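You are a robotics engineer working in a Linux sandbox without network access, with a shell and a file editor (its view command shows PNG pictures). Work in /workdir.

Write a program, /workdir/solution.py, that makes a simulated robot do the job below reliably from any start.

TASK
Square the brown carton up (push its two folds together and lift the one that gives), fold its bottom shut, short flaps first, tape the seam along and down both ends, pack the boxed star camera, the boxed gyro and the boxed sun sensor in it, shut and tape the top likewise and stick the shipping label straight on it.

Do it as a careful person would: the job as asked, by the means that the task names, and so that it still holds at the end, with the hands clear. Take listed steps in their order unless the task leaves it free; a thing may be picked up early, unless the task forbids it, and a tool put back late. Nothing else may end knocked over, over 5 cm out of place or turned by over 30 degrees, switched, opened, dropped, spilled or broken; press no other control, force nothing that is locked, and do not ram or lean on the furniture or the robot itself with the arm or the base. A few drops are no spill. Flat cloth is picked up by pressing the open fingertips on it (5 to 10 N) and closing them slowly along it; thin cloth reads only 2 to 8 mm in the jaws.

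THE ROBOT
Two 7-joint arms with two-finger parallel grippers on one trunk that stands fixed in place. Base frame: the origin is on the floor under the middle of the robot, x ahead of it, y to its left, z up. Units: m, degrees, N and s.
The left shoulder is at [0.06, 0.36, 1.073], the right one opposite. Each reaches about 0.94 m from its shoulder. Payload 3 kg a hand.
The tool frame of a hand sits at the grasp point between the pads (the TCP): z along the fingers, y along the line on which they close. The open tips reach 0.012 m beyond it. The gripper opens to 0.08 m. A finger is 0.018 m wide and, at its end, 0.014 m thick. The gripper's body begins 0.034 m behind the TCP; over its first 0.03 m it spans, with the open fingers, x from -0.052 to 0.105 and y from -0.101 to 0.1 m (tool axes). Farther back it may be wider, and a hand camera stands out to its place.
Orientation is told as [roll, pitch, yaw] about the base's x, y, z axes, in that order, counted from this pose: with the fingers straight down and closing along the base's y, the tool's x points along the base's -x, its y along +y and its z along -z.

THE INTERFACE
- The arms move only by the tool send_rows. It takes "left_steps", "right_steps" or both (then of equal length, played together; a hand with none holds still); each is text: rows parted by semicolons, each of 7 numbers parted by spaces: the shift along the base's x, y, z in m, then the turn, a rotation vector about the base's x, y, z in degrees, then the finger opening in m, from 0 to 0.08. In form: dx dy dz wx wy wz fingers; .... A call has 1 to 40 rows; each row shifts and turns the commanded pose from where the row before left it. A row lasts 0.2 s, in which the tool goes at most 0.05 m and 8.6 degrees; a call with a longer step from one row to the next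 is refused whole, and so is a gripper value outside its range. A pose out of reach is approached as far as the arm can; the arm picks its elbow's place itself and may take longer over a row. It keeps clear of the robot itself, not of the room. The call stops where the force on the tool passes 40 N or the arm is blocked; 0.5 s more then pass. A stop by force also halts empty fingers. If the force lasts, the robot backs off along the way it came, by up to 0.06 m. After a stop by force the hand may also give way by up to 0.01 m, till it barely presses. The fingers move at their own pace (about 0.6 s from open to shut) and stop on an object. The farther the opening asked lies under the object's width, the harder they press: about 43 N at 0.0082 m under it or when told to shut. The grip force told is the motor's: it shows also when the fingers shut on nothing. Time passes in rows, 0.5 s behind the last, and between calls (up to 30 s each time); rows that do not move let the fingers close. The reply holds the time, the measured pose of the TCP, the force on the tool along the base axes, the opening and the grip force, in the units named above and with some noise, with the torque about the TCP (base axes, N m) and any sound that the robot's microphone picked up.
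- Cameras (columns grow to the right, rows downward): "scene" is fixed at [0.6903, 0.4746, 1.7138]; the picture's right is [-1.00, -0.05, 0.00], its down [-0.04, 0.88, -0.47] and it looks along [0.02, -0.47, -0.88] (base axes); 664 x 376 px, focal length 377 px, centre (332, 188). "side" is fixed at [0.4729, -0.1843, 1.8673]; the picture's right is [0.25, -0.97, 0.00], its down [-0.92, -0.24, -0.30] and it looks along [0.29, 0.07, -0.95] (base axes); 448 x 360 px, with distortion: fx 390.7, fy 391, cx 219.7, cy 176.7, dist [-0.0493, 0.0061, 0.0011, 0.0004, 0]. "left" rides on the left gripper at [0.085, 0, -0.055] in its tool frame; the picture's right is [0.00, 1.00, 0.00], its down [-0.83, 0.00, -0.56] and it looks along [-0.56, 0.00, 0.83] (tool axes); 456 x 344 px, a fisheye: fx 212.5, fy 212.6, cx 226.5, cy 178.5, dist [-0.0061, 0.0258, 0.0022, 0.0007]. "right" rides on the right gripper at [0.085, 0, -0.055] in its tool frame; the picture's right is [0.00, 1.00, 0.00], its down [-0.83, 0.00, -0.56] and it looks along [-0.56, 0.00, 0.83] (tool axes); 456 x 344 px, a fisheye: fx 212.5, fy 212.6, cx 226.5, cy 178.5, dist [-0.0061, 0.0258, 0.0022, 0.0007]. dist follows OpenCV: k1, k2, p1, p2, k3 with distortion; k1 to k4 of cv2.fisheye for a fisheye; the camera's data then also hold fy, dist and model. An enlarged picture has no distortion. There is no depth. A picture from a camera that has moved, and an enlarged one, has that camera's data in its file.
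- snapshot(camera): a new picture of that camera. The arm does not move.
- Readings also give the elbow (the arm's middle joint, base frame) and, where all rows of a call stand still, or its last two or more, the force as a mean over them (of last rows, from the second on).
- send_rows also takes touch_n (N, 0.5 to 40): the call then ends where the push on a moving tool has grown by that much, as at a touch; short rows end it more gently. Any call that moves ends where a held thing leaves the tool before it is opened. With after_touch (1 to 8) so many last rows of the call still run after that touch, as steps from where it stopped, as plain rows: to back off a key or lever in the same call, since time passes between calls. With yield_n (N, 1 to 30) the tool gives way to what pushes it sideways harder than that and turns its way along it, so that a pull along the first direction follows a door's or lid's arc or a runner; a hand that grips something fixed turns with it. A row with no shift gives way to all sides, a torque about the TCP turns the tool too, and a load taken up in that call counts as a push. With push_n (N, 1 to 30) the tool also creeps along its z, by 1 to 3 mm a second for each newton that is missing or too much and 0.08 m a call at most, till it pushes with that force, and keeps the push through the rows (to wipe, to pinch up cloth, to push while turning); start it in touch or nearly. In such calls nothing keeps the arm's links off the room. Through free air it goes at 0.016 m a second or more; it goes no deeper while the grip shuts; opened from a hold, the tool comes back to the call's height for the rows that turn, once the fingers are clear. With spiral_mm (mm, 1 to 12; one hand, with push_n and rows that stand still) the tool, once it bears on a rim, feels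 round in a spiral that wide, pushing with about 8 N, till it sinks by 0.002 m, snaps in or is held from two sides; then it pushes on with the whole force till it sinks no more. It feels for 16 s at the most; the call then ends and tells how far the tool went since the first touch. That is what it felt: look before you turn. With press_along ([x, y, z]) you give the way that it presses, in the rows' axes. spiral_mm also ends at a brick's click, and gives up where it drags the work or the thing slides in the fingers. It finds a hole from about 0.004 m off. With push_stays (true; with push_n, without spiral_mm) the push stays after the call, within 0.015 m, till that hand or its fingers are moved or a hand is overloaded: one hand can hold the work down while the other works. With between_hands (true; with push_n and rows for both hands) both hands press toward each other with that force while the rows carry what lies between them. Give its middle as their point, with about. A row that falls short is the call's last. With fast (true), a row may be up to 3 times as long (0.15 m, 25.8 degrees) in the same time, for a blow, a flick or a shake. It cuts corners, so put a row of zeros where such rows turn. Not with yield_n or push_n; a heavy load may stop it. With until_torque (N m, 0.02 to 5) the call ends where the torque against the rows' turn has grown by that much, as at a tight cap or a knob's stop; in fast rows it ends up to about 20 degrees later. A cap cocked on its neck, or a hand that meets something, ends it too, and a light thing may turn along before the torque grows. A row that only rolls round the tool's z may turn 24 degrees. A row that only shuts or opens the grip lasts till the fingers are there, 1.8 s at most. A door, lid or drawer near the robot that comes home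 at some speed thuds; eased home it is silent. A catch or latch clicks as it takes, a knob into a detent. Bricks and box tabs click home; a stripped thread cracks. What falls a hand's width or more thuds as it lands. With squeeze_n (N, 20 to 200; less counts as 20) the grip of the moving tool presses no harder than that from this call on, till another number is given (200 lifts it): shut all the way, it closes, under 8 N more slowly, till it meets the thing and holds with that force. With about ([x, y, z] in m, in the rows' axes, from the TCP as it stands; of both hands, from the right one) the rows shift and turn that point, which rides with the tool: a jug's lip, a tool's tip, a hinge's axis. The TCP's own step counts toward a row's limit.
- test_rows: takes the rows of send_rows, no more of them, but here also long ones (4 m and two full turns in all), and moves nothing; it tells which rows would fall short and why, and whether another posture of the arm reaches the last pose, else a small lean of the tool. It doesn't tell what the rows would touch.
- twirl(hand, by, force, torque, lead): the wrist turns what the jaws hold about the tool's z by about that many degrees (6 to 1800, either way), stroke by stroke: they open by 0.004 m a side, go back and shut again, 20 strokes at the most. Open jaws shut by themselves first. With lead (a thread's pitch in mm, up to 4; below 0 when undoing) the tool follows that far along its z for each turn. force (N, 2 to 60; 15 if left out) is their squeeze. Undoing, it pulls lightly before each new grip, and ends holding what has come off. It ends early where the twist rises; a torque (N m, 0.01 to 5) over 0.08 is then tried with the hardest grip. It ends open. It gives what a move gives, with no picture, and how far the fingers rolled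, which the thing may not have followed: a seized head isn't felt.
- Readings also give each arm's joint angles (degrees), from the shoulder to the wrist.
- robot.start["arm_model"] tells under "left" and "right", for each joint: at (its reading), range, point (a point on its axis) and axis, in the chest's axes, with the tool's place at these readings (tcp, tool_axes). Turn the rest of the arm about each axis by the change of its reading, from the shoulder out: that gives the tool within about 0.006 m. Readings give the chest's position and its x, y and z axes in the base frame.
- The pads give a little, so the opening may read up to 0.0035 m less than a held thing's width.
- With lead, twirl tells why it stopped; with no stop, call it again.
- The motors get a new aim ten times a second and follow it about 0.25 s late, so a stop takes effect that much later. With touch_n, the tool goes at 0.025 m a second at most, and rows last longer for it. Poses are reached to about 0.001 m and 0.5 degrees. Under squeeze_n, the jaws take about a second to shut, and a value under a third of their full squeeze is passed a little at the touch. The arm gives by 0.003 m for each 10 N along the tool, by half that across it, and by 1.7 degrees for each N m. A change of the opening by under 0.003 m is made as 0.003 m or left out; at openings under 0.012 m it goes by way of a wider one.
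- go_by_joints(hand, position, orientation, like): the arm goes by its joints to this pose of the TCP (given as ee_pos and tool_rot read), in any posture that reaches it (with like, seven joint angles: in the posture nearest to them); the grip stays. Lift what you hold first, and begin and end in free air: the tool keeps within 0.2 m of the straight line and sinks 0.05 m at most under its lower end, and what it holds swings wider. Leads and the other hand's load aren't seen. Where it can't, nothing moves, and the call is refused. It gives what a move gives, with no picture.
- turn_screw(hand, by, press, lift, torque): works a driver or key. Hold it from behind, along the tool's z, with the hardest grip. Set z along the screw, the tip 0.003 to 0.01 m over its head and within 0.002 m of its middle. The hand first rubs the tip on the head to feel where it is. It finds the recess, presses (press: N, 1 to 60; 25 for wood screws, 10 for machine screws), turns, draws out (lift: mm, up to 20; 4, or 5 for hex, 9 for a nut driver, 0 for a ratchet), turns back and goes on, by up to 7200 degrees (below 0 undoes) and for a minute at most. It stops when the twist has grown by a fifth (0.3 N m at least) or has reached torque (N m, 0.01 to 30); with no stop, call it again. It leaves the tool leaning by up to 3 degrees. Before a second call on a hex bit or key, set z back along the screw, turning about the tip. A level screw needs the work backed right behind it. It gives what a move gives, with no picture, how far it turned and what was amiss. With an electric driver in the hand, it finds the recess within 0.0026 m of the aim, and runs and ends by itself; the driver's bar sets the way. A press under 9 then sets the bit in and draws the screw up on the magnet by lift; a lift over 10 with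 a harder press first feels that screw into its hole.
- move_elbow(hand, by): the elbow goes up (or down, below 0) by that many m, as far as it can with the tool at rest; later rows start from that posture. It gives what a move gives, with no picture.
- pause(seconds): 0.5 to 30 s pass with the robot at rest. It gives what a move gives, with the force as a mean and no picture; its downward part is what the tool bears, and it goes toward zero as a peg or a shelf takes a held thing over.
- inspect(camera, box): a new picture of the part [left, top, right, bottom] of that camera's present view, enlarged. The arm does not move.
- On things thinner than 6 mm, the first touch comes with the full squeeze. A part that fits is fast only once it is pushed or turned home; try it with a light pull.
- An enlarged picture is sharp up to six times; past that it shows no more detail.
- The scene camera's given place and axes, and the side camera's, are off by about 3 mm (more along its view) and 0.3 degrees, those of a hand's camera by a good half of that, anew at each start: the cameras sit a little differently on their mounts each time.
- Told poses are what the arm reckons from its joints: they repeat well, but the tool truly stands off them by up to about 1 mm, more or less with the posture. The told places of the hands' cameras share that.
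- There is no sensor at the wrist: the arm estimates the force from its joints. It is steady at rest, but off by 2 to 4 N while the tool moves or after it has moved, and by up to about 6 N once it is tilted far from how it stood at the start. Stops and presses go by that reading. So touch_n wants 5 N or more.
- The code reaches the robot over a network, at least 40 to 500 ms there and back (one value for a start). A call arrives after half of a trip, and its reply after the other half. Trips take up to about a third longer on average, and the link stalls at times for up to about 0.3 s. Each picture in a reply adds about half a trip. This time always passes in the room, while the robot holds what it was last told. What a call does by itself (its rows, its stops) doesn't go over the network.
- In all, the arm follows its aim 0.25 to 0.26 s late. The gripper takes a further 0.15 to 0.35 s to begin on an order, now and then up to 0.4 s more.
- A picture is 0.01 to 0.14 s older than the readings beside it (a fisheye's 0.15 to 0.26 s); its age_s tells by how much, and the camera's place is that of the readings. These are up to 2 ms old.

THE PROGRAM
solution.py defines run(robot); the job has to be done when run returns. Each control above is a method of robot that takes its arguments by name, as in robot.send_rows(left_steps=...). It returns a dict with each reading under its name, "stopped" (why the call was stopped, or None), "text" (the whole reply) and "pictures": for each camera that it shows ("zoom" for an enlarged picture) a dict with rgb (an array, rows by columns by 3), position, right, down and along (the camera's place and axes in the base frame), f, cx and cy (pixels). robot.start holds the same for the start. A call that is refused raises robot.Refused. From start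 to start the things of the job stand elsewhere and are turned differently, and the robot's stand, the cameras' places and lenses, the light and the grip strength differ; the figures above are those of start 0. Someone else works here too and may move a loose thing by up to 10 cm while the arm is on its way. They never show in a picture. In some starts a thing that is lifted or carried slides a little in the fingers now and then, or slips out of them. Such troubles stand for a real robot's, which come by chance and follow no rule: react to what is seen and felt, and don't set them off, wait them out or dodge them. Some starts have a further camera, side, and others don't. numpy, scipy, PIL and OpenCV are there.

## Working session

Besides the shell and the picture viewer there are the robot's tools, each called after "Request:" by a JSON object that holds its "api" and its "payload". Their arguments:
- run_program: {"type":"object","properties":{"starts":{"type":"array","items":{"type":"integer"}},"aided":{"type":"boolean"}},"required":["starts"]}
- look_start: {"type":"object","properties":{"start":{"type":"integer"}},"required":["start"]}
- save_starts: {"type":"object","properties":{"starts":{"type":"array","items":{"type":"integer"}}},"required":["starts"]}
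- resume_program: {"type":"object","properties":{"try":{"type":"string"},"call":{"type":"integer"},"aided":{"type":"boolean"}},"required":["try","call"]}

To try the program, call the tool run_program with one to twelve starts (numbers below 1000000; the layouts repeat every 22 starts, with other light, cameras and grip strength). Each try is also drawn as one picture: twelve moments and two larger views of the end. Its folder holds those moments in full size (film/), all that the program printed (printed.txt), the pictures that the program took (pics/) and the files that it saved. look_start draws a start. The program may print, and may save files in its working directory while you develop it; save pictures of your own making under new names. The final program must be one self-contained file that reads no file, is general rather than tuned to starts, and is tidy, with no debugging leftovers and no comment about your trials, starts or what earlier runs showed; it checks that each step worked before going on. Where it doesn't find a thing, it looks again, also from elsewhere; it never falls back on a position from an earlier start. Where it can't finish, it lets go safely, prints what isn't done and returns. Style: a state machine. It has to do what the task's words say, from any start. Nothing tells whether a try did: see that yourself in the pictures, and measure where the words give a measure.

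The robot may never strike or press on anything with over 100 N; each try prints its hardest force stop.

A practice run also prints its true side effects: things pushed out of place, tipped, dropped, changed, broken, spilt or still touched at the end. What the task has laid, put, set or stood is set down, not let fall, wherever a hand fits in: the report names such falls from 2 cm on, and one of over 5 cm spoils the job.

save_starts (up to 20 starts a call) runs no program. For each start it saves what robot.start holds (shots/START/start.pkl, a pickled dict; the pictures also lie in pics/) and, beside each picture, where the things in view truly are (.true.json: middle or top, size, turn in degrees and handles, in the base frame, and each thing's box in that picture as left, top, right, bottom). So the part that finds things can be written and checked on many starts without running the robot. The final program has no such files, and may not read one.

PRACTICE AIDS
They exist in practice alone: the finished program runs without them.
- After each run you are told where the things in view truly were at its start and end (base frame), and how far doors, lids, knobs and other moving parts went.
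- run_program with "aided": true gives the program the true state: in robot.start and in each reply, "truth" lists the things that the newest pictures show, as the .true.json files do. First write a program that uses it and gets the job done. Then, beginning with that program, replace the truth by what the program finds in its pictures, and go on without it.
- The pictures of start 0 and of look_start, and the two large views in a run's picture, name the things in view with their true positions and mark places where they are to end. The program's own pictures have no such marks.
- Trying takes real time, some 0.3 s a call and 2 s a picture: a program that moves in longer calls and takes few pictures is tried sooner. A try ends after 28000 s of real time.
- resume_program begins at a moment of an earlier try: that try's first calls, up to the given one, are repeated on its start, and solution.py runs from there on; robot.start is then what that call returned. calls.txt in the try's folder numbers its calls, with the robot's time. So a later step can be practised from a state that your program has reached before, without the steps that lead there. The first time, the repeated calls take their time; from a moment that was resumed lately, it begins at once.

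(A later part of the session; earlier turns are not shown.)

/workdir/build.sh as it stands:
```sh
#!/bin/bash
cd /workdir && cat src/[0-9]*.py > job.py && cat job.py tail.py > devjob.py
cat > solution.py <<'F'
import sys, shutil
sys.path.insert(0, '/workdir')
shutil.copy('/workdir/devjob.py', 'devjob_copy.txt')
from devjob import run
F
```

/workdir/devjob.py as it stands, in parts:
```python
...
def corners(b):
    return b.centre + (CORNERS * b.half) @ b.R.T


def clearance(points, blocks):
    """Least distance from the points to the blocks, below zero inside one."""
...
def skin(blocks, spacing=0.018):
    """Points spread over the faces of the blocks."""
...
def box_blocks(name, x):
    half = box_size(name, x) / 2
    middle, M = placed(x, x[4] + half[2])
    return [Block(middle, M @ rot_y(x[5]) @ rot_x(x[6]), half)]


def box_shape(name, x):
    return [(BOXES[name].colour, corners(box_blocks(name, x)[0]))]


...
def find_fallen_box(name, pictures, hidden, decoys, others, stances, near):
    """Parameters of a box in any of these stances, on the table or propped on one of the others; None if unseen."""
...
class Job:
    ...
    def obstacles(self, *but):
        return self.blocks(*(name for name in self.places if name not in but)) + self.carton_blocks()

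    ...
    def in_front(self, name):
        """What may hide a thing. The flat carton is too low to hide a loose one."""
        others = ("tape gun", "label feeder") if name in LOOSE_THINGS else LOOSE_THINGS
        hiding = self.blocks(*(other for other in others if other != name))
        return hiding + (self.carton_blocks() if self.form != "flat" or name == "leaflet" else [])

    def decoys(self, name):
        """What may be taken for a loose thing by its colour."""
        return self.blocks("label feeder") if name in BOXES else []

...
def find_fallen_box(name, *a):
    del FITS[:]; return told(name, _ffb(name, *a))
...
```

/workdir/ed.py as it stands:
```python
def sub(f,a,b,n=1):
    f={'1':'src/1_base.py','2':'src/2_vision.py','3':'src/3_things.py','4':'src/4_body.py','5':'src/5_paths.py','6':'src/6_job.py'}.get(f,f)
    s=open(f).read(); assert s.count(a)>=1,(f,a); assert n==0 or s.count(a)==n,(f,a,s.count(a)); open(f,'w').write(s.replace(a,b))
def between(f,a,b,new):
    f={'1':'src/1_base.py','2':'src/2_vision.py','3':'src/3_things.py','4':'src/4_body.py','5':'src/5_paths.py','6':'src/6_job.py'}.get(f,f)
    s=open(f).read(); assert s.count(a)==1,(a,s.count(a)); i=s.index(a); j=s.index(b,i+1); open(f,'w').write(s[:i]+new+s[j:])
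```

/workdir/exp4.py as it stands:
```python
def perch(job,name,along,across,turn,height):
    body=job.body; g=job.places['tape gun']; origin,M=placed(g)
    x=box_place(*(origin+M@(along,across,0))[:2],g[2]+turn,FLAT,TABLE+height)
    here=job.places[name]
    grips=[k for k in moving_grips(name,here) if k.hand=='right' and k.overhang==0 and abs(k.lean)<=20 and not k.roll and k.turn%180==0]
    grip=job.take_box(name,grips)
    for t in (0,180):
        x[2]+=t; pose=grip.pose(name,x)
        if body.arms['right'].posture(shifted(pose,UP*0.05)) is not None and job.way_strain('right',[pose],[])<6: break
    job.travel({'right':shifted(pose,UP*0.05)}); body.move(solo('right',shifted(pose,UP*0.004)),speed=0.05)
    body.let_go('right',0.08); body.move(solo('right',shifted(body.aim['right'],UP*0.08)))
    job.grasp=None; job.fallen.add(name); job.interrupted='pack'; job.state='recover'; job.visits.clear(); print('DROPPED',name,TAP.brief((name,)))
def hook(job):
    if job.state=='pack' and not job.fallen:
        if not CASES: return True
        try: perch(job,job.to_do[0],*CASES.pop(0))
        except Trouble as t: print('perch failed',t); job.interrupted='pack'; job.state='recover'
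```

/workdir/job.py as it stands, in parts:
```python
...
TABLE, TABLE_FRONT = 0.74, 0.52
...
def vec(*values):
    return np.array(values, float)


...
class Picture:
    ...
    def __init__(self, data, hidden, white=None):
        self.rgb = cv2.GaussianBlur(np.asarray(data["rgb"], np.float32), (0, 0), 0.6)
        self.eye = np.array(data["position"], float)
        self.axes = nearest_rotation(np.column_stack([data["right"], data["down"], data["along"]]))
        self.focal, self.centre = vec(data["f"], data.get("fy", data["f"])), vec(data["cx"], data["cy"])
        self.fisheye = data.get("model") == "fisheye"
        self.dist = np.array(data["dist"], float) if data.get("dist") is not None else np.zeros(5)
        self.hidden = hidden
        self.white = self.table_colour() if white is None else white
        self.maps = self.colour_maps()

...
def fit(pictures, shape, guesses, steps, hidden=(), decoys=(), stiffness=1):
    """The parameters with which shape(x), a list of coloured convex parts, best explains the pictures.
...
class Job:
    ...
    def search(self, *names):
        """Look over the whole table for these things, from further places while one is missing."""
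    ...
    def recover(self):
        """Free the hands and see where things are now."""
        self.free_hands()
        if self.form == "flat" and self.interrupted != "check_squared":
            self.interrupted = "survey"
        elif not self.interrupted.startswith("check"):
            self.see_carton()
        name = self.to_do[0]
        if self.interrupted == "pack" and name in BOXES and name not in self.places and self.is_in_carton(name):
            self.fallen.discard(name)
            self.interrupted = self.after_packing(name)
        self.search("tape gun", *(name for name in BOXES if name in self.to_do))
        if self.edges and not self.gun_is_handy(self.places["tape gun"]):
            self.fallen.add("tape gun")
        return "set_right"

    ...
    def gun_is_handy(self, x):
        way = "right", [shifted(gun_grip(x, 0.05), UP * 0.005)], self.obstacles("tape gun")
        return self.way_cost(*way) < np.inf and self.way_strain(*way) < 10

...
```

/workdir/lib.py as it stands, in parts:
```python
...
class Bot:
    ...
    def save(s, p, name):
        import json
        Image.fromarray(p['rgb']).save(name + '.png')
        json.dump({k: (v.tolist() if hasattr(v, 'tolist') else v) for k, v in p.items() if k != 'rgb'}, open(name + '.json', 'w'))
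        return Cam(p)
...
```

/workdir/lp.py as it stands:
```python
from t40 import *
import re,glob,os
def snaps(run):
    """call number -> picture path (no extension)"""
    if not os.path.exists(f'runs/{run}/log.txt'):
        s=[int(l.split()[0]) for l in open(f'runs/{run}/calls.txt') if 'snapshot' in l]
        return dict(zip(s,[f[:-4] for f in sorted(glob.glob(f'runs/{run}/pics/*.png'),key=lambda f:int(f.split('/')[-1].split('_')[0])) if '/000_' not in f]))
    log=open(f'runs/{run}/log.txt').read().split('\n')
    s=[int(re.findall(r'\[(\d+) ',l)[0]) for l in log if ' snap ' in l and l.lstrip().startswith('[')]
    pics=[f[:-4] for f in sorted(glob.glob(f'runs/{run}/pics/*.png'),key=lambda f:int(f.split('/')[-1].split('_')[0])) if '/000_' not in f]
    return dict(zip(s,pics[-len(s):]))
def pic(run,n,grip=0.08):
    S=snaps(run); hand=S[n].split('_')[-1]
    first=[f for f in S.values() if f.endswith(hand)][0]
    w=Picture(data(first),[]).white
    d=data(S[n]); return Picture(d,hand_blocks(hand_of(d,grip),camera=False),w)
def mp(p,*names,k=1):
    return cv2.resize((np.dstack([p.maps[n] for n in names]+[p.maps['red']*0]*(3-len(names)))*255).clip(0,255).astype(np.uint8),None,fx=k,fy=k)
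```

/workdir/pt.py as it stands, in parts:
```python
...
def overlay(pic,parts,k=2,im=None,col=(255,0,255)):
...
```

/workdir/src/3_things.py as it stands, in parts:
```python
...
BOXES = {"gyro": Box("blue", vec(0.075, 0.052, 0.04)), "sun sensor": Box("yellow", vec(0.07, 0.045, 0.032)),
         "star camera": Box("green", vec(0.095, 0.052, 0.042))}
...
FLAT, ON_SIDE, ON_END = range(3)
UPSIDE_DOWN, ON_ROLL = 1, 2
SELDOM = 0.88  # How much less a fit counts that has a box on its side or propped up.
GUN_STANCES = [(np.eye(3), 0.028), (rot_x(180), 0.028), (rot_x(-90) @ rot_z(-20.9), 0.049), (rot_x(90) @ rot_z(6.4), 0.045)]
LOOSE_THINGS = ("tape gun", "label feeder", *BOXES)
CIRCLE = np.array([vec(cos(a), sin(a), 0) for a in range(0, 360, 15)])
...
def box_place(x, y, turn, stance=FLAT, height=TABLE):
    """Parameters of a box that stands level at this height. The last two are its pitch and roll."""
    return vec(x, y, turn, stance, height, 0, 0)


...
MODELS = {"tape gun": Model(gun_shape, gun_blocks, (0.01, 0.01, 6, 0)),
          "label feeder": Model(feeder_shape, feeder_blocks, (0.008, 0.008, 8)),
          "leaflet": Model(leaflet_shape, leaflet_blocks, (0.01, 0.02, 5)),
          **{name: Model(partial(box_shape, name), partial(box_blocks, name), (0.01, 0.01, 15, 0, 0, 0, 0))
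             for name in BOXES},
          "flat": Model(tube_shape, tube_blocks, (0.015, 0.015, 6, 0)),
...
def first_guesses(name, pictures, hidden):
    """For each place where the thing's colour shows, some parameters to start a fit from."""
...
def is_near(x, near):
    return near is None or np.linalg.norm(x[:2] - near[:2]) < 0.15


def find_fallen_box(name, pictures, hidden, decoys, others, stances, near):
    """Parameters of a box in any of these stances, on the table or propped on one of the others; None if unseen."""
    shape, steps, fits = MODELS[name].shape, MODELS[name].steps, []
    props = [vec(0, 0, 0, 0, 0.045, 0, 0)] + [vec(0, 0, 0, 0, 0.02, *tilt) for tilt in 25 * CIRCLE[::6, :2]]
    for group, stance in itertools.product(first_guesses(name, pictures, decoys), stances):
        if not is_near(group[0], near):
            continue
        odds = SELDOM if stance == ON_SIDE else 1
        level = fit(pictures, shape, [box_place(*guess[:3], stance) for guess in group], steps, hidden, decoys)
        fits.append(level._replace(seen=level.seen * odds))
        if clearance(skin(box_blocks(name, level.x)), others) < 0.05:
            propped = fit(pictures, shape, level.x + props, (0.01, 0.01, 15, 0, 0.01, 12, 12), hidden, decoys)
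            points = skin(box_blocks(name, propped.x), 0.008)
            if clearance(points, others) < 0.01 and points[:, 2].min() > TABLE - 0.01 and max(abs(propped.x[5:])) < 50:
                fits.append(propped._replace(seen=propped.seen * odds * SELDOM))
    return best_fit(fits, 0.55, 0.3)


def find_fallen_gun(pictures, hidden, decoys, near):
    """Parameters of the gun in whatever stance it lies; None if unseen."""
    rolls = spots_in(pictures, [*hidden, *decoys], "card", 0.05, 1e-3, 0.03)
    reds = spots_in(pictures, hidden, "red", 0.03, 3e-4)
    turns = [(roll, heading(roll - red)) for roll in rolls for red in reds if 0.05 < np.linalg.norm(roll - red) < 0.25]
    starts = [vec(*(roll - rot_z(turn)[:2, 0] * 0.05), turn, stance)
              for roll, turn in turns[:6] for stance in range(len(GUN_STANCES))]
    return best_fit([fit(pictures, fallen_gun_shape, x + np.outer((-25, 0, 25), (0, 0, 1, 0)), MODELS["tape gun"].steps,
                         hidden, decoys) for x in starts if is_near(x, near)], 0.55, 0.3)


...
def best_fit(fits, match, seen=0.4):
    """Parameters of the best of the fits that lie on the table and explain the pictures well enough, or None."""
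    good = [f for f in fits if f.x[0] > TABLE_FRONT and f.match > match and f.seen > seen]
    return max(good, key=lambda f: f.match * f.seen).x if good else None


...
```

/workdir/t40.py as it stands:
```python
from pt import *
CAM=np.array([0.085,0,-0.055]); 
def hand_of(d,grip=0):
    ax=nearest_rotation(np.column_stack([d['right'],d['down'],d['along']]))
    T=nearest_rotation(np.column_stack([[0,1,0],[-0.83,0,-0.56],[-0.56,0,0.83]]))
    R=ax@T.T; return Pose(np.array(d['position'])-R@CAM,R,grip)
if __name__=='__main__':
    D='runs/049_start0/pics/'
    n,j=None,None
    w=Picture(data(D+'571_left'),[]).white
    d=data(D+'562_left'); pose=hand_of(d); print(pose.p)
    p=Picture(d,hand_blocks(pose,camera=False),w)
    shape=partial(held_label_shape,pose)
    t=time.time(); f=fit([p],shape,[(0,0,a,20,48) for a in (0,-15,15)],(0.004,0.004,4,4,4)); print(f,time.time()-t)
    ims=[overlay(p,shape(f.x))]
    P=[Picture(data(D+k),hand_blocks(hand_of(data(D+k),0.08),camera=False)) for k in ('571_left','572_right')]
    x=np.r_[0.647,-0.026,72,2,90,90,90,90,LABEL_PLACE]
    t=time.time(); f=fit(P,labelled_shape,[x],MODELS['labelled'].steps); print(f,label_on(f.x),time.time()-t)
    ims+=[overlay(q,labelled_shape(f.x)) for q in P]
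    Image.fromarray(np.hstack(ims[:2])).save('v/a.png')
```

```bash
cd /workdir; sed 's/np.float64//g; s/np.float32//g' runs/075_start115/log.txt | awk '/STATE pack call 269/,/STATE set_right call 285/' | cut -c1-260 | head -40;  sed 's/np.float64//g; s/np.float32//g' runs/075_start115/log.txt | awk '/STATE set_right call 365/,/STATE pack call 381/' | cut -c1-260 | head -50
```

```text
STATE pack call 269 t=539 wall=112
 [270 541s] travel:1450 send | L [0.55 0.4195 1.0999] F[ 1 2 -1] g0.0797/0 q[ 7 -11 -13 126 -3 64 -5]
 [271 544s] travel:1450 send | R [ 0.5779 -0.5223 0.8656] F[ 1 -1 -1] g0.074/0 q[-15 18 -2 129 2 33 -66]
 [272 544s] take_box:1648 snap right
    find star camera: [ 0.5811 -0.5196 45.      0.      0.74    0.      0.    ] fits [(0.97, 0.91)] truth: star camera [0.58, -0.521, 0.761] y-135.0 t0
 [273 546s] take:1537 send | R [ 0.5818 -0.5191 0.8227] F[ 0 -1 0] g0.074/0 q[-14 24 -3 128 2 28 -63]
 truth: brown carton [0.536, 0.001, 0.792] y88.0 t90 star camera [0.605, -0.563, 0.761] y-134.0 t0 rt=1.2 lw=87.5 lt=0.0
 [274 548s] take:1538 send | R [ 0.5825 -0.5194 0.7937] F[1 0 0] g0.074/0 q[-14 28 -2 127 2 25 -63]
 TEXT stopped in row 4 (right hand): the force on the tool changed by as much as was asked; the commanded pose now lies on the row's line, as far along as the tool got
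 truth: brown carton [0.536, 0.001, 0.792] y88.0 t90 star camera [0.606, -0.564, 0.761] y-134.0 t0 rt=1.2 lw=87.5 lt=0.0
perch failed the fingers have met something on their way to the star camera
 [275 550s] free_hands:2131 paus
 [276 551s] free_hands:2136 send | L [0.5499 0.4195 1.1 ] F[0 1 0] g0.0797/0 q[ 7 -11 -13 126 -3 64 -5]
 [277 553s] free_hands:2136 send | R [ 0.5819 -0.5188 0.7938] F[1 0 3] g0.08/0 q[-14 28 -2 127 2 25 -63]
 [278 555s] free_hands:2136 send | L [0.5499 0.4193 1.1453] F[ 0 1 -2] g0.0797/0 q[ 7 -12 -13 121 -3 71 -4] | R [ 0.5818 -0.5192 0.8378] F[ 1 -2 0] g0.08/0 q[-14 22 -3 128 1 30 -62]
 [279 558s] free_hands:2136 send | L [0.5499 0.4193 1.1452] F[ 1 2 -2] g0.0797/0 q[ 7 -12 -13 121 -3 71 -4] | R [ 0.5813 -0.519 1.0688] F[ 0 -1 -2] g0.08/0 q[-14 0 -3 119 0 61 -61]
 [280 561s] look_from:1454 send | L [0.5272 0.2187 1.1393] F[ 0 1 -1] g0.0797/0 q[ 23 -16 -8 127 6 63 -55] | R [ 0.5255 -0.2087 1.1385] F[ 0 0 -1] g0.08/0 q[ 4 -16 11 127 12 64 -59]
 [281 561s] look_from:1457 snap left
 [282 561s] look_from:1457 snap right
    find top: [  0.6126   0.0051  -1.25     0.5625   5.9375   2.75   -29.375  -35.1875] fits [(0.93, 0.85)] truth: brown carton [0.536, 0.001, 0.792] y88.0 t90 brown carton inside [0.612, -0.002, 0.748] y88.0 tNone lt=0.0 rt=1.2 ft=-34.2 lw=87.5 bt=-34.3 lb=91
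 [283 565s] look_from:1454 send | L [0.6707 0.2698 1.0998] F[1 1 0] g0.0797/0 q[ 17 11 -9 100 2 69 7] | R [ 0.6706 -0.2202 1.0994] F[ 1 0 -1] g0.08/0 q[ 2 13 12 98 -3 69 15]
 [284 565s] look_from:1457 snap left
 [285 565s] look_from:1457 snap right
    find tape gun: [ 0.798  -0.3731  1.4062  0.    ] fits [(0.9, 0.79), (0.41, 0.44), (0.41, 0.45)] truth: red tape gun [0.799, -0.375, 0.769] y0.0 t0
    find star camera: [ 0.6071 -0.5647 47.8125  0.      0.74    0.      0.    ] fits [(0.94, 0.86)] truth: star camera [0.607, -0.564, 0.761] y-134.0 t0
STATE set_right call 285 t=565 wall=157
STATE set_right call 365 t=703 wall=381
 [366 706s] travel:1450 send | L [0.5503 0.4198 1.0992] F[1 2 0] g0.0797/0 q[ 26 -12 -31 126 -7 65 -1]
 [367 709s] look_from:1454 send | R [ 0.7263 -0.4939 0.9779] F[0 0 0] g0.0798/0 q[-36 29 27 96 -6 55 -69]
 [368 709s] look_from:1457 snap right
 [369 713s] look_from:1454 send | R [ 0.7608 -0.3494 0.9787] F[1 0 0] g0.0798/0 q[-9 39 11 74 -1 77 32]
 [370 713s] look_from:1457 snap right
    find_fallen tape gun: [ 0.799  -0.3744  0.6335  0.    ] fits [(0.91, 0.82, [0.799, -0.374, 0.634, 0.0]), (0.58, 0.76, [0.801, -0.37, 20.04, 1.0]), (0.71, 0.57, [0.858, -0.337, -140.688, 0.0]), (0.58, 0.68, [0.828, -0.327, -63.219, 1.0])] truth: red tape gu
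 [371 718s] travel:1450 send | L [0.55 0.4201 1.0993] F[ 0 2 -1] g0.0797/0 q[ 26 -12 -31 126 -7 65 -1]
 [372 723s] travel:1450 send | R [ 0.7989 -0.3642 0.8711] F[1 2 0] g0.0153/0 q[-17 47 25 84 -41 51 -95]
 [373 724s] draw:2239 send | R [ 0.7979 -0.3623 0.8352] F[0 1 0] g0.0153/0 q[-16 50 23 83 -42 48 -93]
 truth: brown carton [0.536, 0.001, 0.792] y88.0 t90 red tape gun [0.799, -0.375, 0.769] y1.0 t0 lt=0.0 lw=87.5 lb=91.9 bt=-34.3 rt=1.2 bb=90.0 fb=90.1
 [374 726s] draw:2240 send | R [ 0.7983 -0.3632 0.8079] F[0 0 0] g0.0153/0 q[-15 53 22 82 -44 47 -92]
 TEXT stopped in row 1 (right hand): the force on the tool changed by as much as was asked; the commanded pose now lies on the row's line, as far along as the tool got
 truth: brown carton [0.536, 0.001, 0.792] y88.0 t90 red tape gun [0.799, -0.375, 0.769] y1.0 t0 lw=87.5 lt=0.0 lb=91.9 bt=-34.3 rt=1.2 bb=90.0 fb=90.1
 [375 728s] draw:2242 send | R [ 0.8278 -0.392 0.8076] F[-1 3 3] g0.0152/0 q[-16 58 22 72 -42 50 -98]
 truth: brown carton [0.536, 0.001, 0.792] y88.0 t90 red tape gun [0.828, -0.404, 0.769] y1.0 t0 lw=87.5 lt=0.0 rt=1.2 lb=91.9 bt=-34.3 bb=90.0
 [376 729s] draw:2243 send | R [ 0.8279 -0.3928 0.8749] F[1 1 0] g0.0153/0 q[ -17 52 24 74 -39 54 -100]
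 truth: brown carton [0.536, 0.001, 0.792] y88.0 t90 red tape gun [0.828, -0.404, 0.769] y1.0 t0 lt=0.0 lw=87.5 rt=1.2 lb=91.9 bt=-34.3
STATE set_right call 376 t=729 wall=420
 [377 731s] travel:1450 send | L [0.55 0.4201 1.0993] F[1 0 0] g0.0797/0 q[ 26 -12 -31 126 -7 65 -1]
 [378 734s] look_from:1454 send | R [ 0.7561 -0.525 0.9778] F[0 0 0] g0.0796/0 q[-36 36 26 86 -8 59 -69]
 [379 734s] look_from:1457 snap right
 [380 738s] look_from:1454 send | R [ 0.7911 -0.3816 0.979 ] F[1 1 0] g0.0796/0 q[-9 48 10 59 -2 84 30]
 [381 738s] look_from:1457 snap right
    find_fallen tape gun: [ 0.8289 -0.4034  0.4091  0.    ] fits [(0.9, 0.8, [0.829, -0.403, 0.409, 0.0]), (0.57, 0.74, [0.831, -0.399, 20.815, 1.0]), (0.58, 0.68, [0.859, -0.356, -63.75, 1.0]), (0.7, 0.57, [0.886, -0.364, -137.5, 0.0])] truth: red tape gun [0
STATE set_right call 381 t=738 wall=436
STATE pack call 381 t=738 wall=436
```

```bash
cd /workdir; cat > e3.py <<'E'
from ed import *
sub('6','''        self.search("tape gun", *(name for name in BOXES if name in self.to_do))
        if self.edges and not self.gun_is_handy(self.places["tape gun"]):
            self.fallen.add("tape gun")
''','''        if "top" in self.to_do:
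            self.search("tape gun", *(name for name in BOXES if name in self.to_do))
            if self.edges and not self.gun_is_handy(self.places["tape gun"]):
                self.fallen.add("tape gun")
''')
E
python3 e3.py; ./build.sh; cat > cfg.py <<'E'
RESUME=['075_start115/state_269.pkl']
WATCH=('square_up','tip_over','fold_','spread','drag','tape','label','pack','push_gyro','set_down','take','_gun','tumble','draw')
CASES=[(-0.1,-0.045,90,0.045),(0.036,0.075,90,0.057),(-0.1,-0.04,45,0.045),(-0.035,0.0,10,0.057),(-0.1,0.012,90,0.045)]
exec(open('/workdir/exp4.py').read())
E
tail -2 runs/075_start115/calls.txt; head -2 runs/075_start115/calls.txt
```

```text
442 850.3 s send_rows
443 850.6 s snapshot
1 2.0 s send_rows
2 2.3 s snapshot
```

Request:
{"api": "resume_program", "payload": {"try": "075_start115", "call": 269, "aided": true}}

```text
start 115: the program ran to its end; ended at 900 s after 200 calls; force stops 0; side effects: none; picture: runs/076_start115/film.png
truly, at the start (base frame, m): boxed star camera middle [0.713, -0.509, 0.761], turned -102.0 degrees; brown carton inside top [0.676, -0.002, 0.818], turned -106.0 degrees; boxed gyro middle [0.67, 0.225, 0.76], turned 157.0 degrees; boxed sun sensor middle [0.782, 0.215, 0.756], turned -156.0 degrees; shipping label middle [0.711, 0.378, 0.815], turned -78.0 degrees; brown carton right bottom flap middle [0.586, -0.169, 0.744], turned to -0.0 degrees (shut 90.0, open 0.0); label feeder middle [0.736, 0.383, 0.777], turned -78.0 degrees; brown carton back bottom flap middle [0.592, -0.134, 0.751], turned to 0.0 degrees (shut 90.0, open 0.0); brown carton left bottom flap middle [0.647, 0.043, 0.748], turned to 0.0 degrees (shut 90.0, open 0.0); brown carton right wall middle [0.668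, -0.192, 0.744], turned to 2.0 degrees (shut 90.0, open 0.0); brown carton back wall middle [0.678, -0.158, 0.751], turned to 178.0 degrees (shut 90.0, open 0.0); brown carton front bottom flap middle [0.633, 0.01, 0.742], turned to 0.0 degrees (shut 90.0, open 0.0); brown carton left wall middle [0.729, 0.02, 0.748], turned to 2.0 degrees (shut 90.0, open 0.0); red tape gun middle [0.719, -0.36, 0.769], turned 6.0 degrees; brown carton back top flap middle [0.763, -0.183, 0.751], turned to 0.0 degrees (shut 90.0, open 0.0); brown carton left top flap middle [0.81, -0.004, 0.748], turned to 0.0 degrees (shut 90.0, open 0.0)
truly, at the end (base frame, m): brown carton middle [0.536, 0.001, 0.792], turned 88.0 degrees; boxed star camera middle [0.756, -0.481, 0.761], turned 26.0 degrees; brown carton inside top [0.612, -0.002, 0.748], turned 88.0 degrees; boxed gyro middle [0.65, 0.002, 0.763], turned 178.0 degrees; boxed sun sensor middle [0.582, 0.003, 0.761], turned -92.0 degrees; shipping label middle [0.711, 0.378, 0.815], turned -78.0 degrees; red tape gun middle [0.799, -0.316, 0.769], turned -1.0 degrees; label feeder middle [0.736, 0.383, 0.777], turned -78.0 degrees; brown carton left top flap middle [0.609, -0.11, 0.877], turned to 0.0 degrees (shut 90.0, open 0.0); brown carton right top flap middle [0.616, 0.113, 0.877], turned to 1.2 degrees (shut 90.0, open 0.0); brown carton left wall middle [0.609, -0.11, 0.792], turned to 87.5 degrees (shut 90.0, open 0.0); brown carton right wall middle [0.616, 0.113, 0.792], turned to 87.5 degrees (shut 90.0, open 0.0)
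truly, parts that move: brown carton right bottom flap turns from 90 (shut) to 0 (open) degrees: -0 at the start, -0 to 89.8 on the way, 89.8 at the end; brown carton back bottom flap turns from 90 (shut) to 0 (open) degrees: 0 at the start, 0 to 90 on the way, 90 at the end; brown carton left bottom flap turns from 90 (shut) to 0 (open) degrees: 0 at the start, 0 to 91.9 on the way, 91.9 at the end; brown carton right wall turns from 90 (shut) to 0 (open) degrees: 2 at the start, 2 to 87.5 on the way, 87.5 at the end; brown carton back wall turns from 90 (shut) to 0 (open) degrees: 178 at the start, 92.5 to 178 on the way, 92.5 at the end; brown carton front bottom flap turns from 90 (shut) to 0 (open) degrees: 0 at the start, 0 to 90.1 on the way, 90.1 at the end; brown carton left wall turns from 90 (shut) to 0 (open) degrees: 2 at the start, 2 to 87.5 on the way, 87.5 at the end; brown carton back top flap turns from 90 (shut) to 0 (open) degrees: 0 at the start, -34.3 to 0 on the way, -34.3 at the end
last state pack t=899
perch failed the fingers have met something on their way to the star camera
DROPPED star camera truth: star camera [0.828, -0.251, 0.787] y6.0 t90
DROPPED star camera truth: star camera [0.692, -0.456, 0.783] y70.0 t153
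DROPPED star camera truth: star camera [0.758, -0.317, 0.812] y9.0 t174
perch failed stopped in row 8 (right hand): the held thing left the tool; the commanded pose is now the measured one
```

```bash
cd /workdir; sed 's/np.float64//g; s/np.float32//g' runs/076_start115/log.txt | grep -v "^ *\[\|GRIPF\|find top\|find tape gun:" | grep -v "^ *truth" | sed 's/fits.*truth:/ T:/' | cut -c1-170
```

```text
STATE pack call 269 t=539 wall=0
    find star camera: [ 0.5814 -0.5199 45.      0.      0.74    0.      0.    ]  T: star camera [0.58, -0.521, 0.761] y-135.0 t0
 TEXT stopped in row 4 (right hand): the force on the tool changed by as much as was asked; the commanded pose now lies on the row's line, as far along as the tool got
perch failed the fingers have met something on their way to the star camera
    find star camera: [ 0.6091 -0.565  48.75    0.      0.74    0.      0.    ]  T: star camera [0.608, -0.565, 0.761] y-134.0 t0
STATE set_right call 285 t=566 wall=37
STATE pack call 285 t=566 wall=37
    find star camera: [ 0.6099 -0.5647 45.4688  0.      0.74    0.      0.    ]  T: star camera [0.608, -0.565, 0.761] y-134.0 t0
DROPPED star camera truth: star camera [0.828, -0.251, 0.787] y6.0 t90
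    find_fallen star camera: [  0.8253  -0.2538 179.2969   2.       0.74     0.       0.    ]  T: star camera [0.828, -0.251, 0.787] y6.0 t90
STATE set_right call 311 t=610 wall=98
    find_fallen star camera: [ 0.8279 -0.2525 -6.5625  2.      0.74    0.      0.    ]  T: star camera [0.828, -0.251, 0.787] y6.0 t90
    find star camera: [ 0.8257 -0.2512  3.5156  2.      0.74    0.      0.    ]  T: star camera [0.828, -0.251, 0.787] y6.0 t90
 TEXT stopped in row 1 (right hand): the force on the tool changed by as much as was asked; the commanded pose now lies on the row's line, as far along as the tool got
STATE set_right call 329 t=650 wall=144
    find_fallen star camera: [  0.781   -0.5913 134.5312   0.       0.74     0.       0.    ]  T: star camera [0.781, -0.59, 0.761] y135.0 t180
STATE set_right call 334 t=659 wall=155
STATE pack call 334 t=659 wall=155
    find star camera: [  0.7812  -0.5922 134.5312   0.       0.74     0.       0.    ]  T: star camera [0.781, -0.59, 0.761] y135.0 t180
DROPPED star camera truth: star camera [0.692, -0.456, 0.783] y70.0 t153
    find_fallen star camera: [ 0.7008 -0.464  56.25    0.      0.74    0.      0.    ]  T: star camera [0.692, -0.456, 0.783] y70.0 t153
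STATE set_right call 362 t=706 wall=211
    find_fallen star camera: [ 0.704  -0.4443 62.8125  0.      0.74    0.      0.    ]  T: star camera [0.692, -0.456, 0.783] y70.0 t153
STATE set_right call 367 t=717 wall=223
    find_fallen tape gun: [ 0.7991 -0.3754  0.4266  0.    ]  T: red tape gun [0.799, -0.375, 0.769] y0.0 t0
 TEXT stopped in row 1 (right hand): the force on the tool changed by as much as was asked; the commanded pose now lies on the row's line, as far along as the tool got
STATE set_right call 378 t=744 wall=256
    find_fallen tape gun: [ 0.8    -0.3168 -0.73    0.    ]  T: red tape gun [0.799, -0.316, 0.769] y-1.0 t0
STATE set_right call 383 t=752 wall=267
STATE pack call 383 t=752 wall=267
    find star camera: [ 0.6915 -0.4502 68.4375  0.      0.74    0.      0.    ]  T: star camera [0.69, -0.452, 0.761] y69.0 t180
    find star camera: [ 0.6915 -0.4512 69.375   0.      0.74    0.      0.    ]  T: star camera [0.69, -0.452, 0.761] y69.0 t180
DROPPED star camera truth: star camera [0.758, -0.317, 0.812] y9.0 t174
    find_fallen star camera: [ 0.7815 -0.3343  9.375   0.      0.74    0.      0.    ]  T: star camera [0.758, -0.317, 0.812] y9.0 t174
STATE set_right call 412 t=797 wall=331
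    find_fallen star camera: [ 0.7589 -0.3182  8.4375  0.      0.7909 -8.375  -3.    ]  T: star camera [0.758, -0.317, 0.812] y9.0 t174
    find star camera: [ 0.7595 -0.3183  8.9062  0.      0.7909 -8.375  -3.    ]  T: star camera [0.758, -0.317, 0.812] y9.0 t174
 TEXT stopped in row 1 (right hand): the force on the tool changed by as much as was asked; the commanded pose now lies on the row's line, as far along as the tool got
STATE set_right call 430 t=833 wall=375
    find_fallen star camera: [ 0.7805 -0.5544  0.      0.      0.74    0.      0.    ]  T: star camera [0.78, -0.555, 0.763] y0.0 t178
STATE set_right call 435 t=841 wall=385
    find_fallen tape gun: [ 0.7996 -0.3162 -0.7705  0.    ]  T: red tape gun [0.799, -0.316, 0.769] y-1.0 t0
STATE set_right call 440 t=850 wall=396
STATE pack call 440 t=850 wall=396
    find star camera: [ 0.7805 -0.5548  0.2344  0.      0.74    0.      0.    ]  T: star camera [0.78, -0.555, 0.763] y0.0 t178
 TEXT stopped in row 8 (right hand): the held thing left the tool; the commanded pose is now the measured one
perch failed stopped in row 8 (right hand): the held thing left the tool; the commanded pose is now the measured one
    find_fallen star camera: [ 0.7559 -0.4819 25.7812  0.      0.74    0.      0.    ]  T: star camera [0.756, -0.481, 0.761] y26.0 t180
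STATE set_right call 464 t=888 wall=439
    find_fallen star camera: [ 0.7562 -0.4814 27.1875  0.      0.74    0.      0.    ]  T: star camera [0.756, -0.481, 0.761] y26.0 t180
STATE set_right call 469 t=899 wall=449
STATE pack call 469 t=899 wall=449
```

```bash
cd /workdir; cat > t80.py <<'E'
from lp import *
import devjob
def load(run,n): return pickle.load(open(f'runs/{run}/state_{n}.pkl','rb'))[1]
run='076_start115'
j=load(run,362)
name='star camera'
FITS=[]
_f=job.fit
def f(*a,**k):
    r=_f(*a,**k); FITS.append(r); return r
job.fit=f
ims=[]
S=snaps(run)
for ks in ([k for k in S if k>362][:2],):
    P=[pic(run,k) for k in ks]; del FITS[:]
    t=time.time(); x=find_fallen_box(name,P,j.in_front(name),j.decoys(name),j.obstacles(name),[0,1,2],j.places[name])
    print(x,round(time.time()-t,1))
    for r in FITS: print('    ',r.x.round(3),round(r.match,2),round(r.seen,2),round(clearance(skin(box_blocks(name,r.x),0.008),j.obstacles(name)),3), corners(box_blocks(name,r.x)[0])[:,2].min().round(3))
    ims.append(np.hstack([overlay(p,box_shape(name,x),k=2)[150:550,250:750] for p in P]))
Image.fromarray(np.vstack(ims)).save('v/a.png')
E
python3 t80.py; grep -A12 "STATE set_right call 362" runs/076_start115/log.txt | grep find_fallen | sed 's/np.float64//g; s/np.float32//g'
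```

```text
[ 0.704  -0.4443 62.8125  0.      0.74    0.      0.    ] 0.7
     [ 0.704 -0.444 62.812  0.     0.74   0.     0.   ] 0.85 0.93 -0.009 0.74
     [  0.694  -0.453  69.375   0.      0.762 -21.562   4.938] 0.98 0.91 -0.003 0.744
     [ 0.702 -0.44  76.875  1.     0.74   0.     0.   ] 0.81 0.97 -0.011 0.74
     [  0.694  -0.453  70.312   1.      0.755 -28.125  17.   ] 0.97 0.92 -0.003 0.731
     [ 0.69  -0.458 86.25   2.     0.74   0.     0.   ] 0.8 0.88 0.028 0.74
     [ 0.693 -0.453 95.625  2.     0.734 57.25  20.25 ] 0.96 0.93 -0.001 0.732
    find_fallen star camera: [ 0.704  -0.4443 62.8125  0.      0.74    0.      0.    ] fits [(0.98, 0.92, [0.694, -0.453, 69.375, 0.0, 0.761, -24.0, 4.5]), (0.97, 0.92, [0.694, -0.453, 99.844, 2.0, 0.734, 56.25, 24.25]), (0.97, 0.92, [0.694, -0.453, 70.312, 1.0, 0.755, -28.125, 17.0]), (0.85, 0.93, [0.704, -0.444, 62.812, 0.0, 0.74, 0.0, 0.0])] truth: star camera [0.692, -0.456, 0.783] y70.0 t153
```

View /workdir/v/a.png

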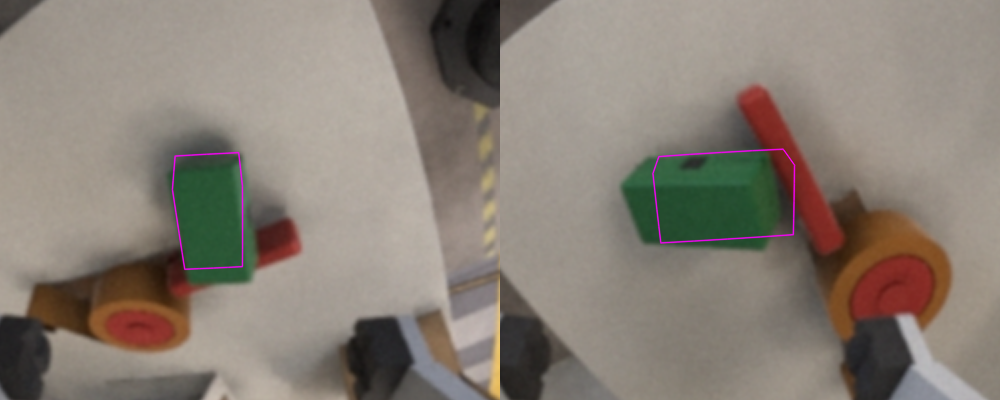

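```bash
cd /workdir; cat > e3.py <<'E'
from ed import *
between('3','def find_fallen_box(','def find_fallen_gun(','''def find_fallen_box(name, pictures, hidden, decoys, others, stances, near):
    """Parameters of a box in any of these stances, on the table or propped on one of the others; None if unseen."""
    def fitted(guesses, steps):
        found = fit(pictures, MODELS[name].shape, guesses, steps, hidden, decoys)
        # On its side a box has nearly its flat outline, and it comes to lie so far less often.
        return found._replace(seen=found.seen * 0.88) if found.x[3] == ON_SIDE else found

    def can_rest(x):
        points = skin(box_blocks(name, x), 0.008)
        return clearance(points, others) < 0.01 and points[:, 2].min() > TABLE - 0.008 and np.abs(x[5:]).max() < 50

    props = [vec(0, 0, 0, 0, 0.045, 0, 0)] + [vec(0, 0, 0, 0, 0.02, *tilt) for tilt in 25 * CIRCLE[::6, :2]]
    level = [fitted([box_place(*guess[:3], stance) for guess in group], MODELS[name].steps)
             for group in first_guesses(name, pictures, decoys) if is_near(group[0], near) for stance in stances]
    propped = [fitted(f.x + props, (0.01, 0.01, 15, 0, 0.01, 12, 12))
               for f in level if clearance(skin(box_blocks(name, f.x)), others) < 0.05]
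    propped = [f for f in propped if can_rest(f.x) and f.match > max(other.match for other in level) + 0.08]
    return best_fit(propped or level, 0.55, 0.3)


''')
sub('3','''SELDOM = 0.88  # How much less a fit counts that has a box on its side or propped up.
''','')
E
python3 e3.py; ./build.sh; python3 t80.py | head -1; python3 t81.py 2>&1 | grep -v "^  " | cut -c1-170
```

```text
[  0.694   -0.4532  69.375    0.       0.7617 -21.5625   4.9375] 0.7
067_start39 25 gyro [  0.903  -0.14  120.469   0.      0.74    0.      0.   ] | gyro [0.904, -0.139, 0.76] y122.0 t0
067_start41 293 sun sensor [ 0.585  0.49  93.75   0.     0.74   0.     0.   ] | sun sensor [0.584, 0.49, 0.756] y92.0 t0
070_start33 217 gyro [  0.587   0.366 -19.219   0.      0.74    0.      0.   ] | gyro [0.587, 0.365, 0.76] y-18.0 t0
070_start33 273 sun sensor [  0.801   0.595 -18.75    0.      0.74    0.      0.   ] | sun sensor [0.798, 0.594, 0.756] y-15.0 t0
070_start33 325 star camera [ 0.741 -0.436 87.656  0.     0.74   0.     0.   ] | star camera [0.738, -0.44, 0.761] y89.0 t0
070_start33 348 star camera [ 0.741 -0.437 88.125  0.     0.74   0.     0.   ] | star camera [0.737, -0.44, 0.761] y89.0 t0
070_start33 373 star camera [ 0.74  -0.434 87.188  0.     0.74   0.     0.   ] | star camera [0.737, -0.44, 0.761] y89.0 t0
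070_start33 396 star camera [ 0.74  -0.435 87.188  0.     0.74   0.     0.   ] | star camera [0.737, -0.44, 0.761] y88.0 t0
070_start33 420 star camera [ 0.739 -0.434 86.25   0.     0.74   0.     0.   ] | star camera [0.736, -0.439, 0.761] y87.0 t0
070_start33 443 star camera [ 0.738 -0.434 85.781  0.     0.74   0.     0.   ] | star camera [0.735, -0.439, 0.761] y87.0 t0
070_start33 467 star camera [ 0.739 -0.434 86.25   0.     0.74   0.     0.   ] | star camera [0.735, -0.439, 0.761] y87.0 t0
070_start33 490 star camera [ 0.738 -0.434 85.312  0.     0.74   0.     0.   ] | star camera [0.734, -0.439, 0.761] y87.0 t0
071_start33 229 gyro [ 0.582  0.417 93.75   1.     0.74   0.     0.   ] | gyro [0.579, 0.416, 0.766] y90.0 t90
071_start33 247 gyro [ 0.582  0.451 95.625  2.     0.74   0.     0.   ] | gyro [0.579, 0.45, 0.777] y103.0 t90
071_start33 265 gyro [  0.581   0.45  133.125   0.      0.74    0.      0.   ] | gyro [0.58, 0.449, 0.76] y135.0 t180
071_start33 336 sun sensor [  0.701   0.589 130.312   1.      0.74    0.      0.   ] | sun sensor [0.7, 0.589, 0.762] y-45.0 t90
071_start33 356 sun sensor [0.702 0.592 8.438 2.    0.74  0.    0.   ] | sun sensor [0.7, 0.59, 0.775] y79.0 t90
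071_start33 379 sun sensor [0.701 0.59  0.    0.    0.74  0.    0.   ] | sun sensor [0.701, 0.589, 0.756] y0.0 t180
071_start33 445 star camera [ 0.663 -0.469 47.812  1.     0.74   0.     0.   ] | star camera [0.66, -0.472, 0.766] y45.0 t90
071_start33 463 star camera [ 0.621 -0.508 52.031  2.     0.74   0.     0.   ] | star camera [0.62, -0.508, 0.787] y0.0 t90
071_start33 488 star camera [ 0.623 -0.506 52.5    2.     0.74   0.     0.   ] | star camera [0.62, -0.508, 0.787] y0.0 t90
071_start33 512 star camera [  0.62   -0.508 135.938   0.      0.74    0.      0.   ] | star camera [0.619, -0.508, 0.761] y-45.0 t180
073_start115 246 star camera [ 0.703 -0.391 58.125  0.     0.785  2.     0.   ] | star camera [0.701, -0.392, 0.807] y-121.0 t0
075_start115 246 star camera [ 0.703 -0.392 57.656  0.     0.784  0.188 -2.438] | star camera [0.701, -0.392, 0.807] y-121.0 t0
075_start115 264 star camera [ 0.579 -0.521 46.875  0.     0.74   0.     0.   ] | star camera [0.58, -0.521, 0.761] y-135.0 t0
075_start115 311 star camera [ 0.831 -0.366 42.188  0.     0.798  0.     0.938] | star camera [0.832, -0.365, 0.819] y-139.0 t0
075_start115 329 star camera [ 0.782 -0.588 45.938  0.     0.74   0.     0.   ] | star camera [0.782, -0.587, 0.761] y-135.0 t0
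075_start115 360 star camera [ 0.708 -0.327 -2.812  0.     0.74   0.     0.   ] | star camera [0.704, -0.327, 0.766] y179.0 t90
075_start115 399 star camera [ 0.708 -0.325 -1.875  0.     0.74   0.     0.   ] | star camera [0.704, -0.327, 0.766] y179.0 t90
075_start115 417 star camera [  0.579  -0.518 -10.781   2.      0.74    0.      0.   ] | star camera [0.579, -0.518, 0.787] y-77.0 t90
075_start115 438 star camera [  0.574  -0.516 133.828   0.      0.74    0.      0.   ] | star camera [0.574, -0.515, 0.761] y134.0 t180
076_start115 311 star camera [ 0.828 -0.253 -0.703  2.     0.74   0.     0.   ] | star camera [0.828, -0.251, 0.787] y6.0 t90
076_start115 329 star camera [  0.781  -0.591 134.531   0.      0.74    0.      0.   ] | star camera [0.781, -0.59, 0.761] y135.0 t180
076_start115 362 star camera [  0.693  -0.454  71.719   0.      0.762 -28.812   4.5  ] | star camera [0.692, -0.456, 0.783] y70.0 t153
076_start115 412 star camera [ 0.761 -0.317  9.375  0.     0.791 -6.    -5.   ] | star camera [0.758, -0.317, 0.812] y9.0 t174
076_start115 430 star camera [ 0.781 -0.554  0.     0.     0.74   0.     0.   ] | star camera [0.78, -0.555, 0.763] y0.0 t178
076_start115 464 star camera [ 0.757 -0.48  28.125  0.     0.74   0.     0.   ] | star camera [0.756, -0.481, 0.761] y26.0 t180
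```

```bash
cd /workdir; for f in src/*.py; do awk -v f=$(basename $f | cut -c1) 'length>120 {print f":"NR": "$0}' $f; done; python3 -m pyflakes job.py 2>&1 | head; python3 - <<'E'
import re,ast
src=open('job.py').read()
names=set(re.findall(r'def (\w+)',src))|set(re.findall(r'\b([A-Z][A-Z_]{2,})\b',src))
print([n for n in names if len(re.findall(r'\b'+n+r'\b',src))==1])
E
```

```text
2:210:             return sum(w.score(parts) for w in views) - 3e-6 * (np.abs(x - expected) * stiffness / steps.clip(1e-9)).sum()
3:16: GUN_STANCES = [(np.eye(3), 0.028), (rot_x(180), 0.028), (rot_x(-90) @ rot_z(-20.9), 0.049), (rot_x(90) @ rot_z(6.4), 0.045)]
3:79:     plate = np.array([(-0.038, 0.026, 0), (0.065, 0.024, 0), (0.148, -0.048, 0), (0.14, -0.054, 0), (-0.038, -0.028, 0)])
3:138:     return [block(*placed(x), (-HALF_TUBE, -HALF_WIDTH - CARD, 0), (0.058, HALF_WIDTH + CARD, 2 * (HALF_LENGTH + CARD)))]
3:152:     ring = np.array([i * (HALF_LENGTH + CARD) * seam + j * (HALF_WIDTH + CARD) * across for i in (-1, 1) for j in (-1, 1)])
3:188:           **{end: Model(partial(standing_shape, end), partial(standing_blocks, end), (0.008, 0.008, 4, 2, 12, 12, 12, 12),
3:190:           "labelled": Model(labelled_shape, partial(standing_blocks, "top"), (0.008, 0.008, 4, 2, 0, 0, 0, 0, 0.01, 0.01, 6))}
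3:207:         return [[(*spot, turn) for turn in range(-180, 180, 45)] for spot in spots("red", FEEDER_TOP - TABLE, 3e-4, 2e-3)]
3:210:     return [[(*(spot + 0.075 * rot_z(turn)[:2, 1]), turn, 2) for turn in (0, -30, 30)] for spot in spots("card", 0.01, 0.03)]
3:296:     """How much of the far end, the seam and the near end looks taped: warmer than the card, or redder where it shines."""
3:306:                 beside, one_half, other_half = (p.sample(p.maps["tapelike"], line + across * offsets[:, None, None]).mean(0)
4:82:             distances = [sum(np.linalg.norm(pose.p - self.aim[hand].p) for hand, pose in step.items()) for step in steps]
4:90:             return " ".join(f"{v:.5f}" for v in (*(b.p - a.p), *rot_vector(b.R @ a.R.T), 0 if self.holds(hand) else b.grip))
4:191:         self.move([{hand: pose for hand, pose in zip(routes, poses) if pose} for poses in itertools.zip_longest(*routes.values())])
4:199:                 aloft = Pose(vec(min(x, 0.72), SIDE[hand] * max(SIDE[hand] * y, outward), max(z, self.SAFE_HEIGHT)), *pose[1:])
4:215:         if best is not None and (arm.strain(q) > arm.strain(best) + 1.5 if like is None else np.abs(q - best).max() > 20):
5:35: SLIDING = [Squaring(2, 0, -22, 22, -0.008, 0, 0), Squaring(2, 0, -22, 22, 0.002, 0, 0), Squaring(2, 0, -22, 22, 0.002, 0, 1),
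5:36:            Squaring(2, 0, -22, 22, -0.004, 0, 1), Squaring(2, 0, 10, 10, -0.004, 0, 1), Squaring(2, 0, 10, 10, 0.01, 0, 1)]
5:122:     return Pose(hinge + normal * CARD / 2 + along * (0.065 + back), axes_from(-along, -normal if short else normal), grip)
5:131:     """The poses that tip the gun toward hanging while the table bears its nose: lifted level, it may swing in the jaws."""
5:173:         return [shifted(first, UP * 0.03 - across * 0.005), shifted(first, across * -0.005), shifted(first, across * 0.005),
5:182:     return Pose(pose.p, Rotation.from_rotvec(np.cross(pose.R[:, 1], UP) * angle, degrees=True).as_matrix() @ pose.R, pose.grip)
5:194:             for lean in range(-50, 51, 10) for side in (-1, 0, 1) for roll in ((0,) if turn % 180 or lean else (0, -15, 15))]
5:204:     return {BoxGrip(hand, turn, lean, side * (0.006 - span / 2), 0): BoxGrip(hand, 0, lean - 90 * side, side * (height / 2 - 0.006), 0)
5:283:     return np.vstack([low_points([tipping_step(tip, share, gap) for share in (0, 1) for gap in (0, 0.02)]), turning_room(x)])
6:93:         return find_fallen_box(name, pictures, self.in_front(name), self.decoys(name), self.obstacles(name), stances, near)
6:129:             guesses = [x + np.r_[change, np.zeros(len(x) - 3)] for change in changes + [(0, 0, a) for a in (-60, -30, 30, 60)]]
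6:219:         """How the gun has sunk and turned between the pads; None if far. A short slide along the handle does not show."""
6:280:         """Set a box down where it is clear of the needed room and easy to pick up; draw it nearer if it cannot be gripped."""
6:289:         for x, y in itertools.product(np.arange(0.58, 0.79, 0.04), np.arange(min(self.edges[grip.hand] - 0.045, 0.59), 0.2, -0.035)):
6:292:             room = min(clearance(footprint, obstacles) - 0.02, np.linalg.norm(needed - placed(spot)[0] - UP * 0.02, axis=1).min() - 0.07)
6:325:             carton, far_hand = standing_blocks("top", x), hand_points([taping_pose(*placed(x, RIM["top"]), -0.14, -0.05, 12)])
6:326:             return min(clearance(gun, carton), clearance(skin(feeder), carton) - 0.08, clearance(far_hand, self.blocks("leaflet")),
6:358:             return np.linalg.norm(x[:2] - gun[:2]) + sum(0.15 for name in BOXES if clearance(points, self.blocks(name)) < 0.012)
6:360:         spots = [vec(x, y, turn, FLAT) for x in np.arange(0.68, 0.81, 0.03) for y in np.arange(0.075 - self.edges["right"], gun[1], 0.02)
6:369:         later = self.blocks(*self.places.keys() - {name}) + standing_blocks("top", vec(*PACKING_PLACE, 0, 0, 0, -35, -35))
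6:444:                          "on end": ("top", (WORK_X + 0.01, self.upend_y, 90, 0, 0, 0, 0, 0))}[before], (before, self.carton))
6:453:             step(*stage) for stage in ((105, 0.045, 25), (120, 0.045, 17), (135, 0.044, 10), (150, 0.042, 3), (166, 0.04, 0))]
6:490:         inward = [step(first * 0.55, 0.06, 30 - 0.42 * first)] + [step(angle, 0.05, 30 + max(0, angle - 15) / 6) for angle in (0, 15, 30, 45)]
6:521:             body.move([{"left": hold, "right": making_up_for(taping_pose(top, M, *at), slip)} for at in stations], **how)
6:553:         body.move(solo("left", shifted(hold, UP * 0.045), shifted(hold, UP * 0.055 + across * 0.12), beside_seam(0.05, 0.05), beside_seam(0.01)))
6:570:                    {"left": beside_seam(0.09, 0.15), "right": taping_pose(top - across * 0.17, M, 0.04, -0.03, -45)}], speed=0.2)
6:616:         return box_place(*(rim + M[:, 0] * way.across)[:2], self.carton[2] + 90 * way.long_grip, FLAT, FLOOR + way.floor)
6:646:         picture, = self.look_from({"left": looking(rim + vec(-0.05, 0.02, 0.28), rim), "right": self.parked("right")})[:1]
6:687:         seen = fit(self.body.look(*HANDS), shape, [(0, 0, turn, 20, 48) for turn in (0, -15, 15)], (0.004, 0.004, 4, 4, 4))
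6:734:         if np.all(np.abs(self.carton[8:]) < (HALF_WIDTH - LABEL_HALF_WIDTH + 0.005, HALF_LENGTH - 1.5 * LABEL_THIRD, 8)):
6:844:         presses = [(hand, press) for hand in hands for press in presses if self.way_cost(hand, [press], others) < np.inf]
6:847:         shifts = sorted((vec(a, b, 0) for a, b in itertools.product(np.arange(-0.36, 0.37, 0.03), repeat=2)), key=np.linalg.norm)[5:]
6:850:             if (all(clearance(points + shift * share, others) > room for share in np.linspace(1, 0.1, 10)) and is_good(there, margin)
6:851:                     and (way := self.way_to_touch(name, x, [(hand, press, shifted(press, shift)) for hand, press in presses]))):
6:880:             return (self.body.arms["right"].overreach(hold) < 0.015 - margin and self.gun_fits(there, margin) and self.gun_fits(lying, margin)
6:884:         self.draw("tape gun", ["right"], [gun_top(x), *(gun_top(x) + CIRCLE[::3] * 0.035 if x[3] < ON_ROLL else ())], is_good)
6:887:         """The hand's way to ease a gun that stands on edge over on its side plate; None if there is no room for that."""
6:901:         """A grip on the end of an upturned gun's handle, a place to lay it the other way, and the poses that lead there."""
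6:908:             grip = self.best_way([(grip, "right", [grip], abs(lean) / 20) for lean, grip in grips.items()], others + gun_blocks(x)[1:])
6:915:                 if (max(map(arm.overreach, way)) < 0.005 and clearance(column, others) > 0.06 and self.gun_fits(spot, 0.03)
python3.13: No module named pyflakes
['INTER_NEAREST', 'CC_STAT_AREA', 'CHAIN_APPROX_SIMPLE', 'INTER_LINEAR', 'RETR_EXTERNAL', 'MORPH_CLOSE']
```

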